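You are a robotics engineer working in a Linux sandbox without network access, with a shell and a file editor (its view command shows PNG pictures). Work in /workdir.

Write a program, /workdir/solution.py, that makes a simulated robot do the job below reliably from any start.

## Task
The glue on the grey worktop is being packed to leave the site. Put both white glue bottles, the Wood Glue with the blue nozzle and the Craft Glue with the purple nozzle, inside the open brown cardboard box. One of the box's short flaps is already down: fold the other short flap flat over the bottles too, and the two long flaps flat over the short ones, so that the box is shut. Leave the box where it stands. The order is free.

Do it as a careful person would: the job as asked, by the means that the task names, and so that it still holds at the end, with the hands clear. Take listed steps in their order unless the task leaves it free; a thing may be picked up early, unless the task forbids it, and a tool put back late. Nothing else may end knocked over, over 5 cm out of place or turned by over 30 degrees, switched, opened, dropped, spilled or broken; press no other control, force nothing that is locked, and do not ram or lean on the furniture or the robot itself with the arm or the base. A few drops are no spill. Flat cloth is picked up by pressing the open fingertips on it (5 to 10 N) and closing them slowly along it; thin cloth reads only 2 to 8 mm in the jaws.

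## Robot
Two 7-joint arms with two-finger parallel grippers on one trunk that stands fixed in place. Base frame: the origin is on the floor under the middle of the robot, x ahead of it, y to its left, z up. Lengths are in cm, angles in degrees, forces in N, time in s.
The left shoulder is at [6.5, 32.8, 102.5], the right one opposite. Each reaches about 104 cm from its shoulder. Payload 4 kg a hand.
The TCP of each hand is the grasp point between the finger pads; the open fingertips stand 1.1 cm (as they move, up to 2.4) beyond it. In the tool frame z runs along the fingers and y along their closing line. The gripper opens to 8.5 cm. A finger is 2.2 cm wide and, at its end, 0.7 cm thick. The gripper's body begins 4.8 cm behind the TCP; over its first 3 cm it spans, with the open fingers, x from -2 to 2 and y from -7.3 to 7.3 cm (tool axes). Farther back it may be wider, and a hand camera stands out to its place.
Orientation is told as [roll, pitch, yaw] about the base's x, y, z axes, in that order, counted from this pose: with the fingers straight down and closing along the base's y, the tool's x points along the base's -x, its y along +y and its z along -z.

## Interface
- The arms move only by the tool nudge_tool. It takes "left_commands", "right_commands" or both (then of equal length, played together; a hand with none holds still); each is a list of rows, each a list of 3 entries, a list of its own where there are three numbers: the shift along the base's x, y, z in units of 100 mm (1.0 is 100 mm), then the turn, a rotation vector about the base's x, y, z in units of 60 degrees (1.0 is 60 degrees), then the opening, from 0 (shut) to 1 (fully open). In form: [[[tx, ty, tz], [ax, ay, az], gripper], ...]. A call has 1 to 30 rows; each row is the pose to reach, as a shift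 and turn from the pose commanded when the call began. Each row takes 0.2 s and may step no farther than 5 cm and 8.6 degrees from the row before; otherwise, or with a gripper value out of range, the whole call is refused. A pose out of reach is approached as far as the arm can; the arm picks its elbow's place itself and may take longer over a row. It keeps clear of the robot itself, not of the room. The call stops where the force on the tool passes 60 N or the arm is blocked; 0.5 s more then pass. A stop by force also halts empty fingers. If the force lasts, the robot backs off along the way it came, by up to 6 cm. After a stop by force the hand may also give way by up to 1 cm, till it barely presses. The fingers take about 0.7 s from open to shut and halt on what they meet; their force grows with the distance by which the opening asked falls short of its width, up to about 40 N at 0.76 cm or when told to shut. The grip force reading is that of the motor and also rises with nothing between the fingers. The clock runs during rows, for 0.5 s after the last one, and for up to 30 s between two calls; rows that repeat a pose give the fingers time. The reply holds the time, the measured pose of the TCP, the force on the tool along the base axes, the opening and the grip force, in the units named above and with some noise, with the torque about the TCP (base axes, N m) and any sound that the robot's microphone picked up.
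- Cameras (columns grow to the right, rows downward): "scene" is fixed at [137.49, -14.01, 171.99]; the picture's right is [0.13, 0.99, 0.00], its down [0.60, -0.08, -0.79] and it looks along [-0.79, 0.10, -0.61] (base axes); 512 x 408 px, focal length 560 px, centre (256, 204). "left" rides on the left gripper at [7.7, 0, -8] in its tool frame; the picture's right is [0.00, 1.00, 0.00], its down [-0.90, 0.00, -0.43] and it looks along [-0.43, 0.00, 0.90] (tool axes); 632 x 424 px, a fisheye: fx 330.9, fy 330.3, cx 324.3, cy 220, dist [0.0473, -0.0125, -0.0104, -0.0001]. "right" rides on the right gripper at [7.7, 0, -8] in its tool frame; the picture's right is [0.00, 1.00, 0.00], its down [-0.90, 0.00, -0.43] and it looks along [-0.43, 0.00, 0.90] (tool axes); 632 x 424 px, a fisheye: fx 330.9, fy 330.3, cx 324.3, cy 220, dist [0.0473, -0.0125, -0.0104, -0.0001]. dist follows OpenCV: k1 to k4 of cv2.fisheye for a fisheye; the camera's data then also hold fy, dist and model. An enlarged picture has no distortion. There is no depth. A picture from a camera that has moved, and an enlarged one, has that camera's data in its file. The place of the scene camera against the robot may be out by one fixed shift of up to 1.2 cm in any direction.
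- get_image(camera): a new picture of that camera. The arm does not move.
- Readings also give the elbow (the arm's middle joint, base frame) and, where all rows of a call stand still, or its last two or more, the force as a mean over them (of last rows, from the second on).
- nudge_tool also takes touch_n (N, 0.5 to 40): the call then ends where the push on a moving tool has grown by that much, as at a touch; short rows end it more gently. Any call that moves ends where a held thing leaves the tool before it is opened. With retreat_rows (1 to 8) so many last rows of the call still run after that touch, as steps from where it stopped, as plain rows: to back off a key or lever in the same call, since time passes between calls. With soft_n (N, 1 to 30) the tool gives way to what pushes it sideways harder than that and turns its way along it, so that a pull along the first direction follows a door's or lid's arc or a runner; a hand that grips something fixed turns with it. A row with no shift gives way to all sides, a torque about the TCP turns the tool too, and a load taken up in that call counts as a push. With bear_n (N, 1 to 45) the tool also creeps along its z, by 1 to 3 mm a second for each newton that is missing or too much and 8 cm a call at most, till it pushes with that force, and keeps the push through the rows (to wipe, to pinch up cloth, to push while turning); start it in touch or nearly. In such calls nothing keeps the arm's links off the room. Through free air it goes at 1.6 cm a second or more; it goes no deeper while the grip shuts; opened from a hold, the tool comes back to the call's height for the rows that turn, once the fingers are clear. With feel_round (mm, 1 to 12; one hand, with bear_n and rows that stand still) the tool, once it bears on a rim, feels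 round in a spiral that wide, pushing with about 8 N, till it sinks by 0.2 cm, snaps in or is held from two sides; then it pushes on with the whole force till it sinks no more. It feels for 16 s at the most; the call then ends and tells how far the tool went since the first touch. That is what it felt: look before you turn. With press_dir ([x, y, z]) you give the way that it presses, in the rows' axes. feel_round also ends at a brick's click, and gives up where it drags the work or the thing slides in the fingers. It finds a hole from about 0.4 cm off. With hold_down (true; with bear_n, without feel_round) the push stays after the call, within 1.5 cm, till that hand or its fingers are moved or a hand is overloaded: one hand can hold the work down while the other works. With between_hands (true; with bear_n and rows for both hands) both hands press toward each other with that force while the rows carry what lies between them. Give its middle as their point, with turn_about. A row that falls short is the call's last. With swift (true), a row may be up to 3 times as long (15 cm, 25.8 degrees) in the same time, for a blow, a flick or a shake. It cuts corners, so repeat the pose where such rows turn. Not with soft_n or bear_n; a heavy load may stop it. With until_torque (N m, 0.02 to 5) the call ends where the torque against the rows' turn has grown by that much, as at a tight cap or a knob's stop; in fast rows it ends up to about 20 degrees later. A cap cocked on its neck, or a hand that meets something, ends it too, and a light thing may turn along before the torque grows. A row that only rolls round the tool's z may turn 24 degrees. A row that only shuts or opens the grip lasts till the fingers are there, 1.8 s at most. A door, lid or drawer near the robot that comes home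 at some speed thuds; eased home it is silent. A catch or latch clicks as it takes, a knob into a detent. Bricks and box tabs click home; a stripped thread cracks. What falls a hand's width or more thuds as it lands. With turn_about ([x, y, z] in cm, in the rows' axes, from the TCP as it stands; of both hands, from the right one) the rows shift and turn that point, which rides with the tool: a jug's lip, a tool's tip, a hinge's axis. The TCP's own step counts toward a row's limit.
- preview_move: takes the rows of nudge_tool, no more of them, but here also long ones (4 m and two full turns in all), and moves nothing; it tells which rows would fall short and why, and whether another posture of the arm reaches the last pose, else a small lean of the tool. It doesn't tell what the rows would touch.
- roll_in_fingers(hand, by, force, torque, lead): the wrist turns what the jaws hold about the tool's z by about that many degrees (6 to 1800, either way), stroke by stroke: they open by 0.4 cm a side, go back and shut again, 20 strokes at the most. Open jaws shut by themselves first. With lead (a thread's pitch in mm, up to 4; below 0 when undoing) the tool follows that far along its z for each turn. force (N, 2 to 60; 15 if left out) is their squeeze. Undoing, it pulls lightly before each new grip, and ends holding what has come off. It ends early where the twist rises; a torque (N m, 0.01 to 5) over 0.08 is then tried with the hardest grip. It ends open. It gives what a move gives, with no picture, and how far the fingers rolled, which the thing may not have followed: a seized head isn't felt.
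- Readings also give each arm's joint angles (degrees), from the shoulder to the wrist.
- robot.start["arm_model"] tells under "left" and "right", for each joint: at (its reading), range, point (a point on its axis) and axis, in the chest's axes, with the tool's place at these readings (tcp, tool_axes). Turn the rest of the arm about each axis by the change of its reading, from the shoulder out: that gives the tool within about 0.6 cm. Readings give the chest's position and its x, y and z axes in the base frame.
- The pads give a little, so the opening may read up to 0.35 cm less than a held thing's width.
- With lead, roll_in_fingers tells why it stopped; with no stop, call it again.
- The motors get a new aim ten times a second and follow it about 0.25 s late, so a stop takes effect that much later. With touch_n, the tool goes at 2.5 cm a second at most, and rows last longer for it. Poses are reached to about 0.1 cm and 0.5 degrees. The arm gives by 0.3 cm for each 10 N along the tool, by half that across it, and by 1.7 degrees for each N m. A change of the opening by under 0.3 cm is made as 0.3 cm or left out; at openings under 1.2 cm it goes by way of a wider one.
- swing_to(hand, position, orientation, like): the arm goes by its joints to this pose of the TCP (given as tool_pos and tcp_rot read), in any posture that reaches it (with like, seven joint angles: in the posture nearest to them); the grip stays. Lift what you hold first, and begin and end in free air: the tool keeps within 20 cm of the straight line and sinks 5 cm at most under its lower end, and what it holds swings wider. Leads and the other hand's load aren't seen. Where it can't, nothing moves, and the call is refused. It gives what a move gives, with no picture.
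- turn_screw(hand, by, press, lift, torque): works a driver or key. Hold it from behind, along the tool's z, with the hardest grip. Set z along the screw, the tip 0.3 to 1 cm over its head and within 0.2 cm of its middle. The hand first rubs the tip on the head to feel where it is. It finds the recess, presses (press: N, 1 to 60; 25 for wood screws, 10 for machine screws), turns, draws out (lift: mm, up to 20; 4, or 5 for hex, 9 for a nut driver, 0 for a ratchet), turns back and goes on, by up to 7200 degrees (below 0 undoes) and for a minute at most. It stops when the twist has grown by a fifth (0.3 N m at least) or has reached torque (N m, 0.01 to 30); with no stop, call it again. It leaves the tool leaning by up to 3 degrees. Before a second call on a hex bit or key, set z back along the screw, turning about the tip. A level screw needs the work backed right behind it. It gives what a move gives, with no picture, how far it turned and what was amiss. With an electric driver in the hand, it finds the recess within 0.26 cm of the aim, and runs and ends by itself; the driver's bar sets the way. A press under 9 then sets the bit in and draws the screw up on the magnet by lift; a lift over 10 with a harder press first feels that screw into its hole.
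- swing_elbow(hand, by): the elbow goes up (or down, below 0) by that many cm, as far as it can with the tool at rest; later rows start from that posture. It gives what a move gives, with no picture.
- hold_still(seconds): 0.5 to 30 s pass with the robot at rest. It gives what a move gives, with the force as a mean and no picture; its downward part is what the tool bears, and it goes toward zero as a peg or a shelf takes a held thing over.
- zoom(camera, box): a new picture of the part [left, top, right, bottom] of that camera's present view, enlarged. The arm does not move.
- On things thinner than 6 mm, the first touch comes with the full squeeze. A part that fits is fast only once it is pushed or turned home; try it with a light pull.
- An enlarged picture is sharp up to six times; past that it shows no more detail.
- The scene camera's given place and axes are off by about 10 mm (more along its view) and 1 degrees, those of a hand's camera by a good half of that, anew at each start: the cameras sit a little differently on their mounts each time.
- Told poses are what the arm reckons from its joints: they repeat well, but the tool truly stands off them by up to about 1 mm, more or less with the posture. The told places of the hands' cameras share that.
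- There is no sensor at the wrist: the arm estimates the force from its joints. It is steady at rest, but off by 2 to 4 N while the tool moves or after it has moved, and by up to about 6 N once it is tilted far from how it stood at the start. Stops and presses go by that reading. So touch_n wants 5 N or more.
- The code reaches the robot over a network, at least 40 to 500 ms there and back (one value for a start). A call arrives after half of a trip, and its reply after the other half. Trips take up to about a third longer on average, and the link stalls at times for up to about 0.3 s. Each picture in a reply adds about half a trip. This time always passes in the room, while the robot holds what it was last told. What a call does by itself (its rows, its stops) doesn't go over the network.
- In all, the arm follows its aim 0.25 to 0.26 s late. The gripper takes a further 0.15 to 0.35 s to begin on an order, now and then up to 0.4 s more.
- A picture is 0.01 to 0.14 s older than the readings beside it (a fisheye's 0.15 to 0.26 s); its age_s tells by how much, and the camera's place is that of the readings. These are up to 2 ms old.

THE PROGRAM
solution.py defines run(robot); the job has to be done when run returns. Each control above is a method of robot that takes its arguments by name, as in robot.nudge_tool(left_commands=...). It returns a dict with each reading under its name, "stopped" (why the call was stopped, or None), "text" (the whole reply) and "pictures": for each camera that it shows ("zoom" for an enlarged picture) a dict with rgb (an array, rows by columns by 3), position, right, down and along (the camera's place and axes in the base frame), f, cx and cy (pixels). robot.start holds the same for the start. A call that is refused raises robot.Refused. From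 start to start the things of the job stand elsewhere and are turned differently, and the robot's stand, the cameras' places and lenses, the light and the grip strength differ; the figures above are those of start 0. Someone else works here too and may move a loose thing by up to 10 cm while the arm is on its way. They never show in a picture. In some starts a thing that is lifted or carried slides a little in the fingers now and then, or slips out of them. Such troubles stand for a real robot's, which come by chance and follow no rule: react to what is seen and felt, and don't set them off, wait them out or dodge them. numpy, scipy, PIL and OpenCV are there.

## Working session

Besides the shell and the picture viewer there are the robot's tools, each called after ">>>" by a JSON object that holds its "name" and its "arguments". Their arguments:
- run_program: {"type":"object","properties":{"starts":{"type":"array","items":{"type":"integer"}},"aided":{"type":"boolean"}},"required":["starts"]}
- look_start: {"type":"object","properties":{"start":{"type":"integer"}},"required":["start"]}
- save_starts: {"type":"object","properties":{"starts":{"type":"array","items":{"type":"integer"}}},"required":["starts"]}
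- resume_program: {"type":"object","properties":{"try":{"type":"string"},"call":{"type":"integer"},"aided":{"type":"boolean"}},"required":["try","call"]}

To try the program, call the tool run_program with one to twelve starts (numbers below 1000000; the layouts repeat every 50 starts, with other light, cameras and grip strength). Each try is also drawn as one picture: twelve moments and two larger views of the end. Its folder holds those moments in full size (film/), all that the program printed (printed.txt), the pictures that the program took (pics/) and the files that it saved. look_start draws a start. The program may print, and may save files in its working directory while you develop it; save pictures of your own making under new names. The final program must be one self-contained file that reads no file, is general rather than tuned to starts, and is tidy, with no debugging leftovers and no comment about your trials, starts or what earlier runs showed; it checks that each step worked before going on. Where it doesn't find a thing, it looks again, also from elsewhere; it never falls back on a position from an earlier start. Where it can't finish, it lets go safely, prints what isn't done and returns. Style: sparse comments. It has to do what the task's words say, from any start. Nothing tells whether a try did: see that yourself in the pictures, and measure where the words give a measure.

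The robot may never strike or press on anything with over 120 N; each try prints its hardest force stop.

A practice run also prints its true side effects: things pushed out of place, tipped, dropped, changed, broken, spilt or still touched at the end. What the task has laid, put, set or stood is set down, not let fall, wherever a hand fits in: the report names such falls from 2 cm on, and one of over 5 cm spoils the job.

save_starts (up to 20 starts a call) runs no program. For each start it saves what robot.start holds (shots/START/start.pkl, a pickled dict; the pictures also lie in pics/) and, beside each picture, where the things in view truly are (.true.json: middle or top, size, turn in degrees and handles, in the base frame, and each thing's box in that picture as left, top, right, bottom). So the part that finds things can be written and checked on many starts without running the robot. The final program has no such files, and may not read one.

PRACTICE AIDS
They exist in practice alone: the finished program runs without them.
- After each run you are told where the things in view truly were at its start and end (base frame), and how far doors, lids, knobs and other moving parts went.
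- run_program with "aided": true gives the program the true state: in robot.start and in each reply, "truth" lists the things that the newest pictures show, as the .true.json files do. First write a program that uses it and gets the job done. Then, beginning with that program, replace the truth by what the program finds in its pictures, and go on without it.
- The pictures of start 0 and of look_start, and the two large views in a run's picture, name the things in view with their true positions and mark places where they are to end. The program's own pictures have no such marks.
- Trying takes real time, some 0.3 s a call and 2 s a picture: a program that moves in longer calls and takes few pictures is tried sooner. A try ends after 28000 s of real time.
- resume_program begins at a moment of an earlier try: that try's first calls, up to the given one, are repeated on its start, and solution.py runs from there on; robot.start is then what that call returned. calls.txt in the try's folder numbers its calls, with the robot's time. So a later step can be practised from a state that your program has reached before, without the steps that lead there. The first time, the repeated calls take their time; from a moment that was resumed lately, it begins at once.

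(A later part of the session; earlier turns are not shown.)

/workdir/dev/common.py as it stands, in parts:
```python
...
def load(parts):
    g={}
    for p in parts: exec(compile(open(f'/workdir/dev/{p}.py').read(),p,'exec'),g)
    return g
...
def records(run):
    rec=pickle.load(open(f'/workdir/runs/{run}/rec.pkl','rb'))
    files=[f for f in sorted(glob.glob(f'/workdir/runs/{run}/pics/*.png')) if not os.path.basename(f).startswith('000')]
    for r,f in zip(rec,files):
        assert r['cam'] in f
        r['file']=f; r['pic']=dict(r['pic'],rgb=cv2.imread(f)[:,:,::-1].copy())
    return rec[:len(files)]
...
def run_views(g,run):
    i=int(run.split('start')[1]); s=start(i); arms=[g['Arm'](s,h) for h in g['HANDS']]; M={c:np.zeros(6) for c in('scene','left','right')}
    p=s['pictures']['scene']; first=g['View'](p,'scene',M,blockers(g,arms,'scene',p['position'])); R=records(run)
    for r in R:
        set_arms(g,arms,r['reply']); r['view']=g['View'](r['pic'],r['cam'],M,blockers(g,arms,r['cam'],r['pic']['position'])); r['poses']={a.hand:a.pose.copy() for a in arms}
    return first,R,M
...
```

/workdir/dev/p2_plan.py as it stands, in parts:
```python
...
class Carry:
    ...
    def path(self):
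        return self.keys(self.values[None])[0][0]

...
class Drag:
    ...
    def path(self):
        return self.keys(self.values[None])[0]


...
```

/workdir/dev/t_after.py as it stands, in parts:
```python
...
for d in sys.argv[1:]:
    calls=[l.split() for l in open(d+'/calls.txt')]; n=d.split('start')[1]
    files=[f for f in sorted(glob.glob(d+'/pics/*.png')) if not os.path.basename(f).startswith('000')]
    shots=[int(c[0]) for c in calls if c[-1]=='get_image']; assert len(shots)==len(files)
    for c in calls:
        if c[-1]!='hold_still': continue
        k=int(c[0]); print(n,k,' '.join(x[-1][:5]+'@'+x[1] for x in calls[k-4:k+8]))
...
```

View /tmp/m.png

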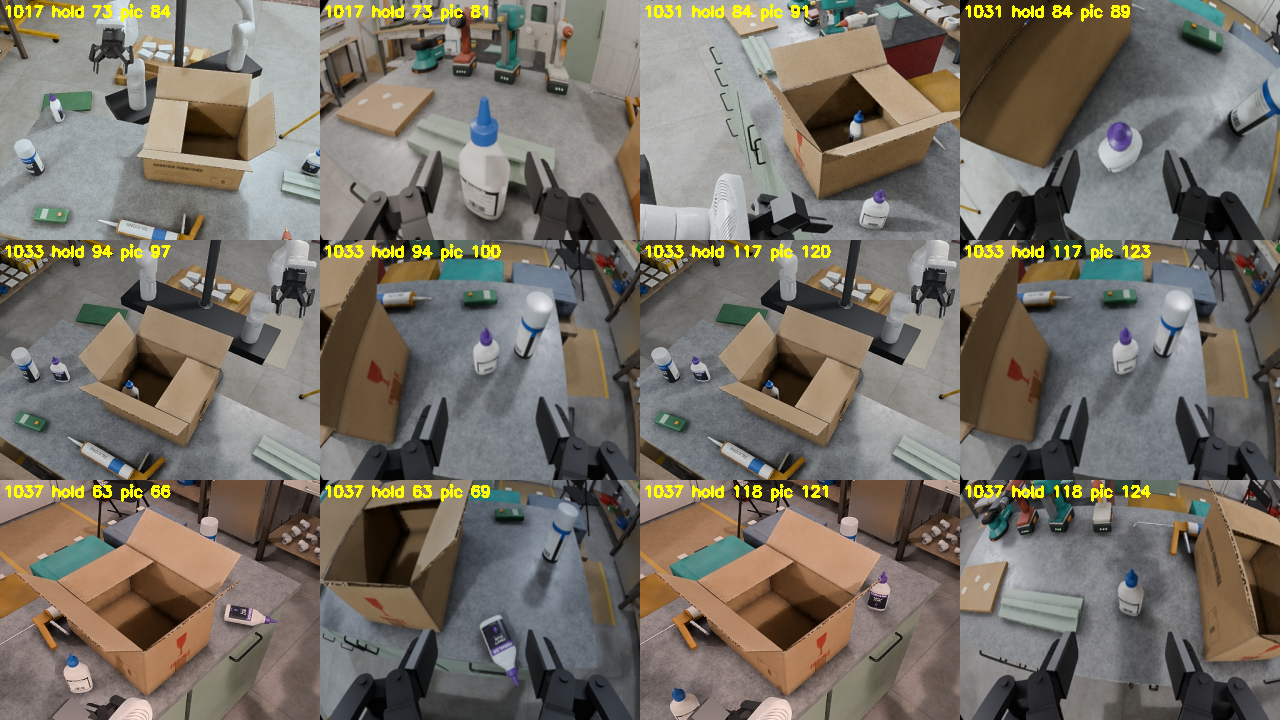

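View /workdir/runs/026_start1033/film.png

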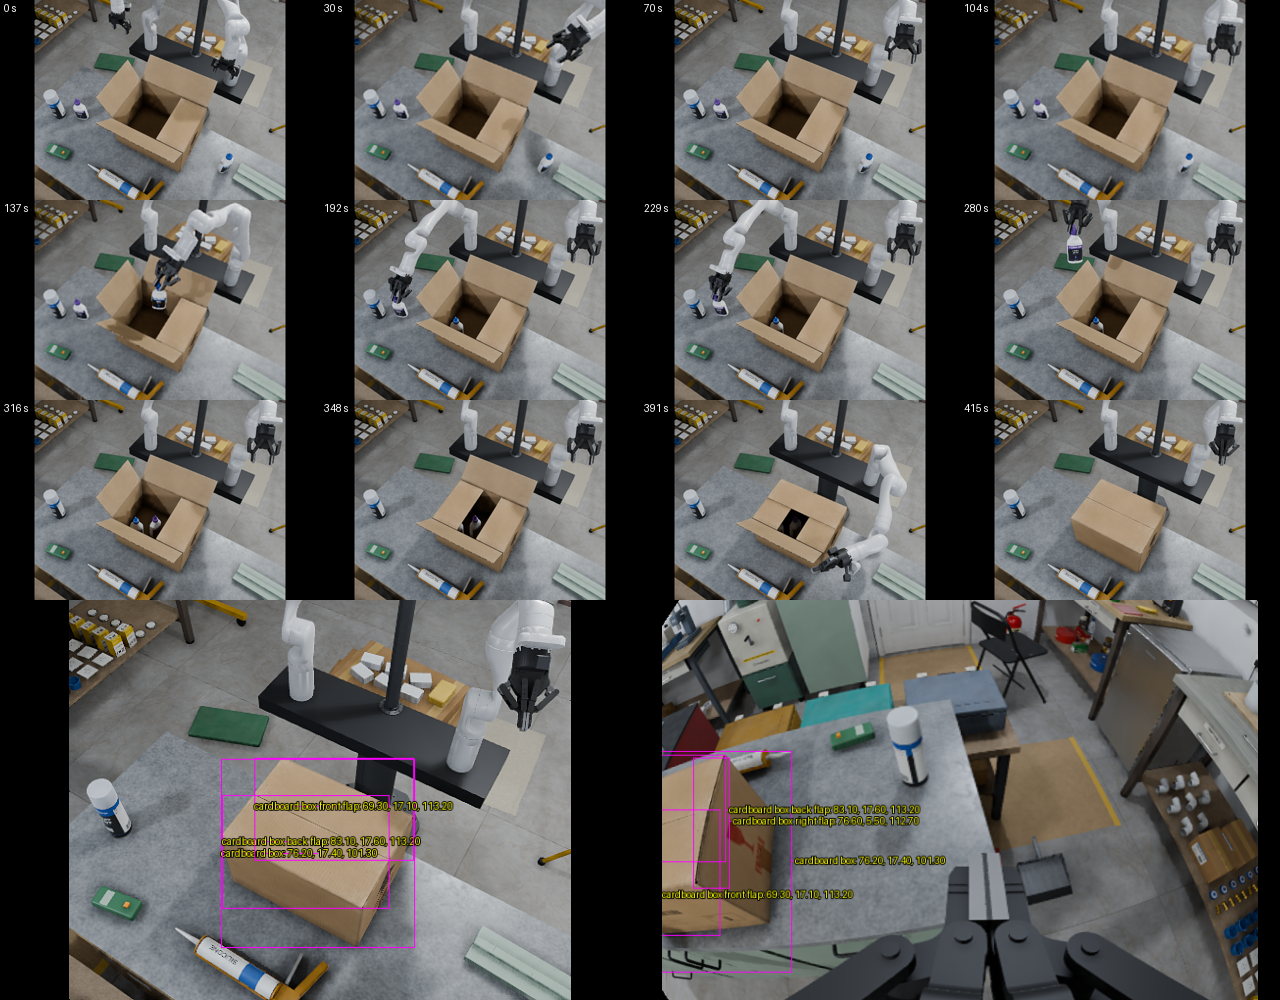

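>>> {"name": "run_program", "arguments": {"starts": [1001,1003,1006,1009,1013,1016,1020,1029,1032,1042,1043,1044], "aided": false}}

```text
start 1001: the program ran to its end; ended at 471 s after 205 calls; force stops 0; side effects: none; picture: runs/027_start1001/film.png
truly, at the start (base frame, cm): glue bottle middle [79.4, 36.6, 98.7], turned -167.0 degrees; cardboard box middle [73.3, 3.7, 101.3], turned -10.0 degrees; glue bottle middle [91.9, -23.3, 98.7], turned -138.0 degrees; cardboard box right flap middle [95.1, 0.0, 118.7], turned to 30.1 degrees (shut -90.0, open 60.0); cardboard box back flap middle [76.4, 22.0, 118.0], turned to 45.2 degrees (shut -90.0, open 60.0); cardboard box front flap middle [70.2, -14.6, 118.0], turned to 45.2 degrees (shut -90.0, open 60.0); cardboard box left flap middle [61.6, 5.7, 112.7], turned to -90.0 degrees (shut -90.0, open 60.0)
truly, at the end (base frame, cm): cardboard box middle [73.3, 3.7, 101.3], turned -9.0 degrees; cardboard box right flap middle [85.0, 1.8, 112.7], turned to -90.0 degrees (shut -90.0, open 60.0); cardboard box back flap middle [74.4, 10.5, 113.2], turned to -90.0 degrees (shut -90.0, open 60.0); cardboard box front flap middle [72.2, -3.1, 113.2], turned to -90.0 degrees (shut -90.0, open 60.0)
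truly, parts that move: cardboard box right flap turns from -90 (shut) to 60 (open) degrees: 30.1 at the start, -90 to 30.2 on the way, -90 at the end; cardboard box back flap turns from -90 (shut) to 60 (open) degrees: 45.2 at the start, -90 to 45.8 on the way, -90 at the end; cardboard box front flap turns from -90 (shut) to 60 (open) degrees: 45.2 at the start, -90 to 60 on the way, -90 at the end; cardboard box left flap turns from -90 (shut) to 60 (open) degrees: -90 at the start, -90 to -90 on the way, -90 at the end; cordless glue gun trigger slides from 0 (shut) to 16 (open) mm: -0 at the start, -0 to -0 on the way, -0 at the end; sealant gun trigger slides from 0 (shut) to 28 (open) mm: -0 at the start, -0 to -0 on the way, -0 at the end; sealant gun rod slides from 0 (shut) to 135 (open) mm: 0 at the start, 0 to 0 on the way, 0 at the end; cordless brad nailer safety nose slides from 0 (shut) to 8 (open) mm: -0 at the start, -0 to -0 on the way, -0 at the end
Both bottles are in the box and it is shut.

start 1003: the program ran to its end; ended at 2543 s after 973 calls; force stops 0; side effects: none; picture: runs/027_start1003/film.png
truly, at the start (base frame, cm): glue bottle middle [92.9, 34.2, 98.7], turned -70.0 degrees; cardboard box middle [71.0, 2.6, 101.3], turned -87.0 degrees; glue bottle middle [95.5, -41.9, 98.7], turned 41.0 degrees; cardboard box right flap middle [72.3, -19.5, 118.7], turned to 30.1 degrees (shut -90.0, open 60.0); cardboard box back flap middle [89.5, 3.7, 118.0], turned to 45.2 degrees (shut -90.0, open 60.0); cardboard box front flap middle [52.5, 1.5, 118.0], turned to 45.2 degrees (shut -90.0, open 60.0); cardboard box left flap middle [70.3, 14.4, 112.7], turned to -90.0 degrees (shut -90.0, open 60.0)
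truly, at the end (base frame, cm): glue bottle middle [93.0, 34.3, 98.7], turned -70.0 degrees; cardboard box middle [71.0, 2.6, 101.3], turned -87.0 degrees; glue bottle middle [95.5, -41.9, 98.7], turned 41.0 degrees; cardboard box right flap middle [72.3, -19.5, 118.7], turned to 30.1 degrees (shut -90.0, open 60.0); cardboard box back flap middle [89.5, 3.7, 118.0], turned to 45.2 degrees (shut -90.0, open 60.0); cardboard box front flap middle [52.5, 1.5, 118.0], turned to 45.2 degrees (shut -90.0, open 60.0); cardboard box left flap middle [70.3, 14.4, 112.7], turned to -90.0 degrees (shut -90.0, open 60.0)
truly, parts that move: cardboard box right flap turns from -90 (shut) to 60 (open) degrees: 30.1 at the start, 30.1 to 30.1 on the way, 30.1 at the end; cardboard box back flap turns from -90 (shut) to 60 (open) degrees: 45.2 at the start, 45.2 to 45.2 on the way, 45.2 at the end; cardboard box front flap turns from -90 (shut) to 60 (open) degrees: 45.2 at the start, 45.2 to 45.2 on the way, 45.2 at the end; cardboard box left flap turns from -90 (shut) to 60 (open) degrees: -90 at the start, -90 to -90 on the way, -90 at the end; cordless brad nailer safety nose slides from 0 (shut) to 8 (open) mm: -0 at the start, -0 to -0 on the way, -0 at the end; cordless glue gun trigger slides from 0 (shut) to 16 (open) mm: -0 at the start, -0 to -0 on the way, -0 at the end; cordless glue gun switch slides from 0 (shut) to 12 (open) mm: 0 at the start, 0 to 0 on the way, 0 at the end; cordless brad nailer trigger slides from 0 (shut) to 7 (open) mm: -0 at the start, -0 to -0 on the way, -0 at the end
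Not done: the Wood Glue is not in the box; the Craft Glue is not in the box; the short flap is not folded flat; the second long flap is not folded flat; the first long flap is not folded flat.

start 1006: the program ran to its end; ended at 557 s after 232 calls; force stops 0; side effects: none; picture: runs/027_start1006/film.png
truly, at the start (base frame, cm): glue bottle middle [58.4, 57.3, 98.7], turned 60.0 degrees; cardboard box middle [70.9, 13.6, 101.3], turned -1.0 degrees; glue bottle middle [61.3, -13.1, 98.7], turned -164.0 degrees; cardboard box right flap middle [93.0, 13.0, 118.7], turned to 30.1 degrees (shut -90.0, open 60.0); cardboard box back flap middle [71.4, 32.1, 118.0], turned to 45.2 degrees (shut -90.0, open 60.0); cardboard box front flap middle [70.4, -4.9, 118.0], turned to 45.2 degrees (shut -90.0, open 60.0)
truly, at the end (base frame, cm): cardboard box middle [70.9, 13.7, 101.3], turned -1.0 degrees; cardboard box right flap middle [82.8, 13.4, 112.7], turned to -90.0 degrees (shut -90.0, open 60.0); cardboard box back flap middle [71.1, 20.6, 113.2], turned to -90.0 degrees (shut -90.0, open 60.0); cardboard box front flap middle [70.8, 6.8, 113.2], turned to -90.0 degrees (shut -90.0, open 60.0); cardboard box left flap middle [59.1, 13.9, 112.7], turned to -90.0 degrees (shut -90.0, open 60.0)
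truly, parts that move: cardboard box right flap turns from -90 (shut) to 60 (open) degrees: 30.1 at the start, -90 to 30.6 on the way, -90 at the end; cardboard box back flap turns from -90 (shut) to 60 (open) degrees: 45.2 at the start, -90 to 45.9 on the way, -90 at the end; cardboard box front flap turns from -90 (shut) to 60 (open) degrees: 45.2 at the start, -90 to 60 on the way, -90 at the end; cardboard box left flap turns from -90 (shut) to 60 (open) degrees: -90 at the start, -90 to -90 on the way, -90 at the end; cordless brad nailer safety nose slides from 0 (shut) to 8 (open) mm: -0 at the start, -0 to -0 on the way, -0 at the end; cordless glue gun trigger slides from 0 (shut) to 16 (open) mm: -0 at the start, -0 to -0 on the way, -0 at the end; cordless glue gun switch slides from 0 (shut) to 12 (open) mm: 0 at the start, 0 to 0 on the way, 0 at the end; sealant gun trigger slides from 0 (shut) to 28 (open) mm: -0 at the start, -0 to -0 on the way, -0 at the end
Both bottles are in the box and it is shut.

start 1009: the program ran to its end; ended at 296 s after 136 calls; force stops 0; side effects: none; picture: runs/027_start1009/film.png
truly, at the start (base frame, cm): glue bottle middle [57.6, 45.5, 98.7], turned -75.0 degrees; cardboard box middle [69.2, 8.9, 101.3], turned -99.0 degrees; glue bottle middle [75.7, -48.2, 98.7], turned 37.0 degrees; cardboard box right flap middle [65.6, -12.9, 118.7], turned to 30.1 degrees (shut -90.0, open 60.0); cardboard box back flap middle [87.5, 5.9, 118.0], turned to 45.2 degrees (shut -90.0, open 60.0); cardboard box front flap middle [50.9, 11.9, 118.0], turned to 45.2 degrees (shut -90.0, open 60.0)
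truly, at the end (base frame, cm): glue bottle middle [74.6, -3.5, 99.3], turned -132.0 degrees; cardboard box middle [69.2, 8.9, 101.3], turned -99.0 degrees; cardboard box right flap middle [67.3, -2.8, 112.7], turned to -90.0 degrees (shut -90.0, open 60.0); cardboard box back flap middle [76.0, 7.8, 113.2], turned to -90.0 degrees (shut -90.0, open 60.0); cardboard box front flap middle [62.4, 10.0, 113.2], turned to -90.0 degrees (shut -90.0, open 60.0); cardboard box left flap middle [71.1, 20.6, 112.7], turned to -90.0 degrees (shut -90.0, open 60.0)
truly, parts that move: cardboard box right flap turns from -90 (shut) to 60 (open) degrees: 30.1 at the start, -90 to 30.1 on the way, -90 at the end; cardboard box back flap turns from -90 (shut) to 60 (open) degrees: 45.2 at the start, -90 to 45.6 on the way, -90 at the end; cardboard box front flap turns from -90 (shut) to 60 (open) degrees: 45.2 at the start, -90 to 45.4 on the way, -90 at the end; cardboard box left flap turns from -90 (shut) to 60 (open) degrees: -90 at the start, -90 to -90 on the way, -90 at the end; sealant gun trigger slides from 0 (shut) to 28 (open) mm: -0 at the start, -0 to -0 on the way, -0 at the end; moisture meter switch slides from 0 (shut) to 12 (open) mm: 0 at the start, 0 to 0 on the way, 0 at the end
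Both bottles are in the box and it is shut.

start 1013: the program ran to its end; ended at 332 s after 137 calls; force stops 0; side effects: none; picture: runs/027_start1013/film.png
truly, at the start (base frame, cm): glue bottle middle [89.2, 43.9, 98.7], turned 138.0 degrees; cardboard box middle [78.0, 5.0, 101.3], turned 180.0 degrees; glue bottle middle [64.6, -27.7, 98.7], turned 176.0 degrees; cardboard box right flap middle [55.9, 5.0, 118.7], turned to 30.1 degrees (shut -90.0, open 60.0); cardboard box back flap middle [78.0, -13.5, 118.0], turned to 45.2 degrees (shut -90.0, open 60.0); cardboard box front flap middle [78.0, 23.5, 118.0], turned to 45.2 degrees (shut -90.0, open 60.0)
truly, at the end (base frame, cm): cardboard box middle [78.0, 5.0, 101.3], turned 180.0 degrees; cardboard box right flap middle [66.2, 5.0, 112.7], turned to -90.0 degrees (shut -90.0, open 60.0); cardboard box back flap middle [78.0, -1.9, 113.2], turned to -90.0 degrees (shut -90.0, open 60.0); cardboard box front flap middle [78.0, 11.9, 113.2], turned to -90.0 degrees (shut -90.0, open 60.0)
truly, parts that move: cardboard box right flap turns from -90 (shut) to 60 (open) degrees: 30.1 at the start, -90 to 30.1 on the way, -90 at the end; cardboard box back flap turns from -90 (shut) to 60 (open) degrees: 45.2 at the start, -90 to 45.4 on the way, -90 at the end; cardboard box front flap turns from -90 (shut) to 60 (open) degrees: 45.2 at the start, -90 to 45.6 on the way, -90 at the end; cordless glue gun trigger slides from 0 (shut) to 16 (open) mm: -0 at the start, -0 to -0 on the way, -0 at the end; cordless glue gun switch slides from 0 (shut) to 12 (open) mm: 0 at the start, 0 to 0 on the way, 0 at the end; cardboard box left flap turns from -90 (shut) to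 60 (open) degrees: -90 at the start, -90 to -90 on the way, -90 at the end; cordless brad nailer safety nose slides from 0 (shut) to 8 (open) mm: -0 at the start, -0 to -0 on the way, -0 at the end; sealant gun rod slides from 0 (shut) to 135 (open) mm: 0 at the start, 0 to 0 on the way, 0 at the end
Both bottles are in the box and it is shut.

start 1016: the program ran to its end; ended at 603 s after 286 calls; force stops 0; side effects: none; picture: runs/027_start1016/film.png
truly, at the start (base frame, cm): glue bottle middle [89.5, 29.9, 98.7], turned 159.0 degrees; cardboard box middle [68.3, 8.6, 101.3], turned 88.0 degrees; glue bottle middle [84.3, -40.4, 98.7], turned 100.0 degrees; cardboard box right flap middle [69.0, 30.7, 118.7], turned to 30.1 degrees (shut -90.0, open 60.0); cardboard box back flap middle [49.8, 9.2, 118.0], turned to 45.2 degrees (shut -90.0, open 60.0); cardboard box front flap middle [86.8, 8.0, 118.0], turned to 45.2 degrees (shut -90.0, open 60.0); cardboard box left flap middle [67.9, -3.2, 112.7], turned to -90.0 degrees (shut -90.0, open 60.0)
truly, at the end (base frame, cm): glue bottle middle [75.2, 7.6, 99.3], turned 137.0 degrees; cardboard box middle [68.3, 8.1, 101.3], turned 88.0 degrees; cardboard box right flap middle [68.7, 19.9, 112.7], turned to -90.0 degrees (shut -90.0, open 60.0); cardboard box back flap middle [61.4, 8.3, 113.2], turned to -90.0 degrees (shut -90.0, open 60.0); cardboard box front flap middle [75.1, 7.8, 113.2], turned to -90.0 degrees (shut -90.0, open 60.0)
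truly, parts that move: cardboard box right flap turns from -90 (shut) to 60 (open) degrees: 30.1 at the start, -90 to 30.6 on the way, -90 at the end; cardboard box back flap turns from -90 (shut) to 60 (open) degrees: 45.2 at the start, -90 to 45.7 on the way, -90 at the end; cardboard box front flap turns from -90 (shut) to 60 (open) degrees: 45.2 at the start, -90 to 45.9 on the way, -90 at the end; cardboard box left flap turns from -90 (shut) to 60 (open) degrees: -90 at the start, -90 to -90 on the way, -90 at the end; cordless brad nailer safety nose slides from 0 (shut) to 8 (open) mm: -0 at the start, -0 to -0 on the way, -0 at the end; cordless glue gun trigger slides from 0 (shut) to 16 (open) mm: -0 at the start, -0 to -0 on the way, -0 at the end; cordless glue gun switch slides from 0 (shut) to 12 (open) mm: 0 at the start, 0 to 0 on the way, 0 at the end; sealant gun trigger slides from 0 (shut) to 28 (open) mm: -0 at the start, -0 to -0 on the way, -0 at the end
Both bottles are in the box and it is shut.

start 1020: the program ran to its end; ended at 284 s after 135 calls; force stops 0; side effects: none; picture: runs/027_start1020/film.png
truly, at the start (base frame, cm): glue bottle middle [69.4, 54.3, 98.7], turned -143.0 degrees; cardboard box middle [66.6, 23.0, 101.3], turned -92.0 degrees; glue bottle middle [64.6, -50.0, 98.7], turned 3.0 degrees; cardboard box right flap middle [65.9, 0.9, 118.7], turned to 30.1 degrees (shut -90.0, open 60.0); cardboard box back flap middle [85.1, 22.5, 118.0], turned to 45.2 degrees (shut -90.0, open 60.0); cardboard box front flap middle [48.1, 23.5, 118.0], turned to 45.2 degrees (shut -90.0, open 60.0)
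truly, at the end (base frame, cm): cardboard box middle [66.6, 23.0, 101.3], turned -92.0 degrees; cardboard box right flap middle [66.2, 11.2, 112.7], turned to -90.0 degrees (shut -90.0, open 60.0); cardboard box back flap middle [73.5, 22.8, 113.2], turned to -90.0 degrees (shut -90.0, open 60.0); cardboard box front flap middle [59.7, 23.2, 113.2], turned to -90.0 degrees (shut -90.0, open 60.0); cardboard box left flap middle [67.0, 34.8, 112.7], turned to -90.0 degrees (shut -90.0, open 60.0)
truly, parts that move: cardboard box right flap turns from -90 (shut) to 60 (open) degrees: 30.1 at the start, -90 to 30.1 on the way, -90 at the end; cardboard box back flap turns from -90 (shut) to 60 (open) degrees: 45.2 at the start, -90 to 45.6 on the way, -90 at the end; cardboard box front flap turns from -90 (shut) to 60 (open) degrees: 45.2 at the start, -90 to 45.4 on the way, -90 at the end; cardboard box left flap turns from -90 (shut) to 60 (open) degrees: -90 at the start, -90 to -90 on the way, -90 at the end; cordless glue gun trigger slides from 0 (shut) to 16 (open) mm: -0 at the start, -0 to -0 on the way, -0 at the end; cordless brad nailer safety nose slides from 0 (shut) to 8 (open) mm: -0 at the start, -0 to -0 on the way, -0 at the end; cordless glue gun switch slides from 0 (shut) to 12 (open) mm: 0 at the start, 0 to 0 on the way, 0 at the end; sealant gun rod slides from 0 (shut) to 135 (open) mm: 0 at the start, 0 to 0 on the way, 0 at the end
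Both bottles are in the box and it is shut.

start 1029: the program ran to its end; ended at 376 s after 176 calls; force stops 0; side effects: none; picture: runs/027_start1029/film.png
truly, at the start (base frame, cm): glue bottle middle [92.1, 32.9, 98.7], turned -20.0 degrees; cardboard box middle [71.6, 10.5, 101.3], turned 95.0 degrees; glue bottle middle [62.1, -41.8, 98.7], turned -42.0 degrees; cardboard box right flap middle [69.8, 32.6, 118.7], turned to 30.1 degrees (shut -90.0, open 60.0); cardboard box back flap middle [53.1, 9.0, 118.0], turned to 45.2 degrees (shut -90.0, open 60.0); cardboard box front flap middle [90.1, 12.0, 118.0], turned to 45.2 degrees (shut -90.0, open 60.0)
truly, at the end (base frame, cm): cardboard box middle [71.6, 10.4, 101.3], turned 94.0 degrees; cardboard box right flap middle [70.7, 22.3, 112.7], turned to -90.0 degrees (shut -90.0, open 60.0); cardboard box back flap middle [64.8, 9.9, 113.2], turned to -90.0 degrees (shut -90.0, open 60.0); cardboard box front flap middle [78.5, 11.0, 113.2], turned to -90.0 degrees (shut -90.0, open 60.0)
truly, parts that move: cardboard box right flap turns from -90 (shut) to 60 (open) degrees: 30.1 at the start, -90 to 30.1 on the way, -90 at the end; cardboard box back flap turns from -90 (shut) to 60 (open) degrees: 45.2 at the start, -90 to 45.4 on the way, -90 at the end; cardboard box front flap turns from -90 (shut) to 60 (open) degrees: 45.2 at the start, -90 to 45.6 on the way, -90 at the end; cardboard box left flap turns from -90 (shut) to 60 (open) degrees: -90 at the start, -90 to -90 on the way, -90 at the end; cordless glue gun trigger slides from 0 (shut) to 16 (open) mm: -0 at the start, -0 to -0 on the way, -0 at the end; cordless glue gun switch slides from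 0 (shut) to 12 (open) mm: 0 at the start, 0 to 0 on the way, 0 at the end; sealant gun trigger slides from 0 (shut) to 28 (open) mm: -0 at the start, -0 to -0 on the way, -0 at the end; sealant gun rod slides from 0 (shut) to 135 (open) mm: 0 at the start, 0 to 0 on the way, 0 at the end
Both bottles are in the box and it is shut.

start 1032: the program ran to its end; ended at 452 s after 181 calls; force stops 0; side effects: none; picture: runs/027_start1032/film.png
truly, at the start (base frame, cm): glue bottle middle [77.5, 43.7, 98.7], turned -86.0 degrees; cardboard box middle [68.0, 16.9, 101.3], turned 11.0 degrees; glue bottle middle [67.4, -43.6, 98.7], turned 99.0 degrees; cardboard box right flap middle [89.7, 21.1, 118.7], turned to 30.1 degrees (shut -90.0, open 60.0); cardboard box back flap middle [64.5, 35.1, 118.0], turned to 45.2 degrees (shut -90.0, open 60.0); cardboard box front flap middle [71.5, -1.3, 118.0], turned to 45.2 degrees (shut -90.0, open 60.0); cardboard box left flap middle [56.4, 14.6, 112.7], turned to -90.0 degrees (shut -90.0, open 60.0)
truly, at the end (base frame, cm): cardboard box middle [68.0, 16.9, 101.3], turned 11.0 degrees; cardboard box right flap middle [79.6, 19.2, 112.7], turned to -90.0 degrees (shut -90.0, open 60.0); cardboard box back flap middle [66.7, 23.7, 113.2], turned to -90.0 degrees (shut -90.0, open 60.0); cardboard box front flap middle [69.3, 10.1, 113.2], turned to -90.0 degrees (shut -90.0, open 60.0); cardboard box left flap middle [56.4, 14.6, 112.7], turned to -90.0 degrees (shut -90.0, open 60.0)
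truly, parts that move: cardboard box right flap turns from -90 (shut) to 60 (open) degrees: 30.1 at the start, -90 to 30.2 on the way, -90 at the end; cardboard box back flap turns from -90 (shut) to 60 (open) degrees: 45.2 at the start, -90 to 60 on the way, -90 at the end; cardboard box front flap turns from -90 (shut) to 60 (open) degrees: 45.2 at the start, -90 to 45.6 on the way, -90 at the end; cardboard box left flap turns from -90 (shut) to 60 (open) degrees: -90 at the start, -90 to -90 on the way, -90 at the end; cordless brad nailer safety nose slides from 0 (shut) to 8 (open) mm: -0 at the start, -0 to -0 on the way, -0 at the end; cordless glue gun trigger slides from 0 (shut) to 16 (open) mm: -0 at the start, -0 to -0 on the way, -0 at the end; cordless glue gun switch slides from 0 (shut) to 12 (open) mm: 0 at the start, 0 to 0 on the way, 0 at the end; cordless glue gun stick slides from 0 (shut) to 55 (open) mm: -0 at the start, -0 to -0 on the way, -0 at the end
Both bottles are in the box and it is shut.

start 1042: the program ran to its end; ended at 335 s after 145 calls; force stops 0; side effects: none; picture: runs/027_start1042/film.png
truly, at the start (base frame, cm): glue bottle middle [82.1, 45.7, 98.7], turned -107.0 degrees; cardboard box middle [62.1, 10.5, 101.3], turned -5.0 degrees; glue bottle middle [68.4, -38.5, 98.7], turned 38.0 degrees; cardboard box right flap middle [84.2, 8.6, 118.7], turned to 30.1 degrees (shut -90.0, open 60.0); cardboard box back flap middle [63.7, 29.0, 118.0], turned to 45.2 degrees (shut -90.0, open 60.0); cardboard box front flap middle [60.5, -8.0, 118.0], turned to 45.2 degrees (shut -90.0, open 60.0); cardboard box left flap middle [50.3, 11.5, 112.7], turned to -90.0 degrees (shut -90.0, open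 60.0)
truly, at the end (base frame, cm): cardboard box middle [62.2, 10.6, 101.3], turned -5.0 degrees; cardboard box right flap middle [74.0, 9.6, 112.7], turned to -90.0 degrees (shut -90.0, open 60.0); cardboard box back flap middle [62.7, 17.5, 113.2], turned to -90.0 degrees (shut -90.0, open 60.0); cardboard box front flap middle [61.6, 3.7, 113.2], turned to -90.0 degrees (shut -90.0, open 60.0); cardboard box left flap middle [50.3, 11.5, 112.7], turned to -90.0 degrees (shut -90.0, open 60.0)
truly, parts that move: cardboard box right flap turns from -90 (shut) to 60 (open) degrees: 30.1 at the start, -90 to 30.1 on the way, -90 at the end; cardboard box back flap turns from -90 (shut) to 60 (open) degrees: 45.2 at the start, -90 to 45.7 on the way, -90 at the end; cardboard box front flap turns from -90 (shut) to 60 (open) degrees: 45.2 at the start, -90 to 45.6 on the way, -90 at the end; cardboard box left flap turns from -90 (shut) to 60 (open) degrees: -90 at the start, -90 to -90 on the way, -90 at the end; cordless brad nailer safety nose slides from 0 (shut) to 8 (open) mm: -0 at the start, -0 to -0 on the way, -0 at the end; cordless glue gun trigger slides from 0 (shut) to 16 (open) mm: -0 at the start, -0 to -0 on the way, -0 at the end; cordless glue gun switch slides from 0 (shut) to 12 (open) mm: 0 at the start, 0 to 0 on the way, 0 at the end; cordless glue gun stick slides from 0 (shut) to 55 (open) mm: -0 at the start, -0 to -0 on the way, -0 at the end
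Both bottles are in the box and it is shut.

start 1043: the program ran to its end; ended at 922 s after 379 calls; force stops 0; side effects: none; picture: runs/027_start1043/film.png
truly, at the start (base frame, cm): glue bottle middle [80.8, 38.3, 98.7], turned 57.0 degrees; cardboard box middle [68.4, 8.7, 101.3], turned 9.0 degrees; glue bottle middle [77.3, -24.6, 98.7], turned -42.0 degrees; cardboard box right flap middle [90.3, 12.1, 118.7], turned to 30.1 degrees (shut -90.0, open 60.0); cardboard box back flap middle [65.5, 27.0, 118.0], turned to 45.2 degrees (shut -90.0, open 60.0); cardboard box front flap middle [71.3, -9.6, 118.0], turned to 45.2 degrees (shut -90.0, open 60.0); cardboard box left flap middle [56.7, 6.9, 112.7], turned to -90.0 degrees (shut -90.0, open 60.0)
truly, at the end (base frame, cm): glue bottle middle [80.6, 4.2, 99.3], turned 3.0 degrees; cardboard box middle [68.4, 8.7, 101.3], turned 9.0 degrees; cardboard box right flap middle [80.1, 10.5, 112.7], turned to -90.0 degrees (shut -90.0, open 60.0); cardboard box back flap middle [67.3, 15.5, 113.2], turned to -90.0 degrees (shut -90.0, open 60.0); cardboard box front flap middle [69.5, 1.9, 113.2], turned to -90.0 degrees (shut -90.0, open 60.0)
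truly, parts that move: cardboard box right flap turns from -90 (shut) to 60 (open) degrees: 30.1 at the start, -90 to 30.2 on the way, -90 at the end; cardboard box back flap turns from -90 (shut) to 60 (open) degrees: 45.2 at the start, -90 to 60 on the way, -90 at the end; cardboard box front flap turns from -90 (shut) to 60 (open) degrees: 45.2 at the start, -90 to 45.8 on the way, -90 at the end; cardboard box left flap turns from -90 (shut) to 60 (open) degrees: -90 at the start, -90 to -90 on the way, -90 at the end; cordless glue gun trigger slides from 0 (shut) to 16 (open) mm: -0 at the start, -0 to -0 on the way, -0 at the end; cordless brad nailer safety nose slides from 0 (shut) to 8 (open) mm: -0 at the start, -0 to -0 on the way, -0 at the end; cordless glue gun switch slides from 0 (shut) to 12 (open) mm: 0 at the start, 0 to 0 on the way, 0 at the end; sealant gun rod slides from 0 (shut) to 135 (open) mm: 0 at the start, 0 to 0 on the way, 0 at the end
Both bottles are in the box and it is shut.

start 1044: the program ran to its end; ended at 521 s after 212 calls; force stops 0; side effects: none; picture: runs/027_start1044/film.png
truly, at the start (base frame, cm): glue bottle middle [82.0, 18.9, 98.7], turned 21.0 degrees; cardboard box middle [78.0, 0.0, 101.3], turned 180.0 degrees; glue bottle middle [62.8, -42.4, 98.7], turned -106.0 degrees; cardboard box right flap middle [55.9, 0.0, 118.7], turned to 30.1 degrees (shut -90.0, open 60.0); cardboard box back flap middle [78.0, -18.5, 118.0], turned to 45.2 degrees (shut -90.0, open 60.0); cardboard box front flap middle [78.0, 18.5, 118.0], turned to 45.2 degrees (shut -90.0, open 60.0)
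truly, at the end (base frame, cm): cardboard box middle [78.0, 0.0, 101.3], turned -180.0 degrees; cardboard box right flap middle [66.2, 0.0, 112.7], turned to -90.0 degrees (shut -90.0, open 60.0); cardboard box back flap middle [78.0, -6.9, 113.2], turned to -90.0 degrees (shut -90.0, open 60.0); cardboard box front flap middle [78.0, 6.9, 113.2], turned to -90.0 degrees (shut -90.0, open 60.0)
truly, parts that move: cardboard box right flap turns from -90 (shut) to 60 (open) degrees: 30.1 at the start, -90 to 30.1 on the way, -90 at the end; cardboard box back flap turns from -90 (shut) to 60 (open) degrees: 45.2 at the start, -90 to 45.5 on the way, -90 at the end; cardboard box front flap turns from -90 (shut) to 60 (open) degrees: 45.2 at the start, -90 to 45.6 on the way, -90 at the end; cardboard box left flap turns from -90 (shut) to 60 (open) degrees: -90 at the start, -90 to -90 on the way, -90 at the end; cordless glue gun trigger slides from 0 (shut) to 16 (open) mm: -0 at the start, -0 to -0 on the way, -0 at the end; sealant gun trigger slides from 0 (shut) to 28 (open) mm: -0 at the start, -0 to -0 on the way, -0 at the end; sealant gun rod slides from 0 (shut) to 135 (open) mm: 0 at the start, 0 to 0 on the way, 0 at the end; cordless glue gun switch slides from 0 (shut) to 12 (open) mm: 0 at the start, 0 to 0 on the way, 0 at the end
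Both bottles are in the box and it is shut.
```

```bash
cd /workdir/dev; python - <<'EOF'
from common import *
d='/workdir/runs/027_start1003'
calls=[l.split() for l in open(d+'/calls.txt')]
files=[f for f in sorted(glob.glob(d+'/pics/*.png'),key=lambda f:int(os.path.basename(f).split('_')[0])) if not os.path.basename(f).startswith('000')]
shots=[int(c[0]) for c in calls if c[-1]=='get_image']; F=dict(zip(shots,files)); print(len(shots),len(files))
def tag(c):
    k=int(c[0])
    if k in F:
        f=F[k]; p=json.load(open(f[:-3]+'json'))['position']; n=os.path.basename(f)[:-4]
        return 'S' if 'scene' in f else '%s%s'%(n[:5],[round(x) for x in p])
    return c[-1][0]
print(' '.join(('%s:'%c[0] if int(c[0])%10==0 else '')+tag(c) for c in calls[30:135]).replace(', ',','))
print(sum(c[-1]=='hold_still' for c in calls))
EOF
```

```text
395 395
n 041_l[47,32,152] n 044_l[50,13,154] n 046_l[36,11,147] n s n 40:052_r[49,-27,152] n 054_r[50,-8,154] n 057_r[37,-8,147] n s s s S 50:S n 066_r[76,-40,137] n 068_r[76,-45,137] S S n n 074_l[73,34,137] 60:n 076_l[73,39,137] S n n 081_l[64,-1,128] S n s n 70:n S n S n 093_l[47,32,152] n 095_l[50,13,154] n 098_l[36,11,147] 80:n s n 103_r[49,-27,152] n 105_r[50,-8,154] n 107_r[37,-8,147] n s 90:S n 114_r[71,-3,120] S n n S 120_l[84,35,124] n 122_l[89,35,120] 100:n 124_l[92,34,116] n n 127_l[92,34,119] S n n n n 110:133_l[88,35,120] n S n 138_l[47,31,152] n 140_l[50,13,154] n 142_l[36,12,147] n 120:s n 147_r[49,-27,152] n 149_r[50,-8,154] n 151_r[45,-22,149] n s s 130:s S n 159_r[71,-3,120] S n
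0
```

```bash
cd /workdir; md5sum solution.py; ls runs | tail -30; ls runs/027_start1003; head -c 3000 runs/027_start1003/printed.txt
```

```text
c0a71e9c2c816917e11718ffa17616ca  solution.py
024_start231
024_start367
024_start375
025_start127
025_start231
025_start375
026_start1000
026_start1007
026_start1012
026_start1017
026_start1018
026_start1021
026_start1023
026_start1025
026_start1027
026_start1031
026_start1033
026_start1037
027_start1001
027_start1003
027_start1006
027_start1009
027_start1013
027_start1016
027_start1020
027_start1029
027_start1032
027_start1042
027_start1043
027_start1044
calls.txt
film
film.png
pics
printed.txt
solution.py
Not done: the Wood Glue is not in the box; the Craft Glue is not in the box; the short flap is not folded flat; the second long flap is not folded flat; the first long flap is not folded flat.
```

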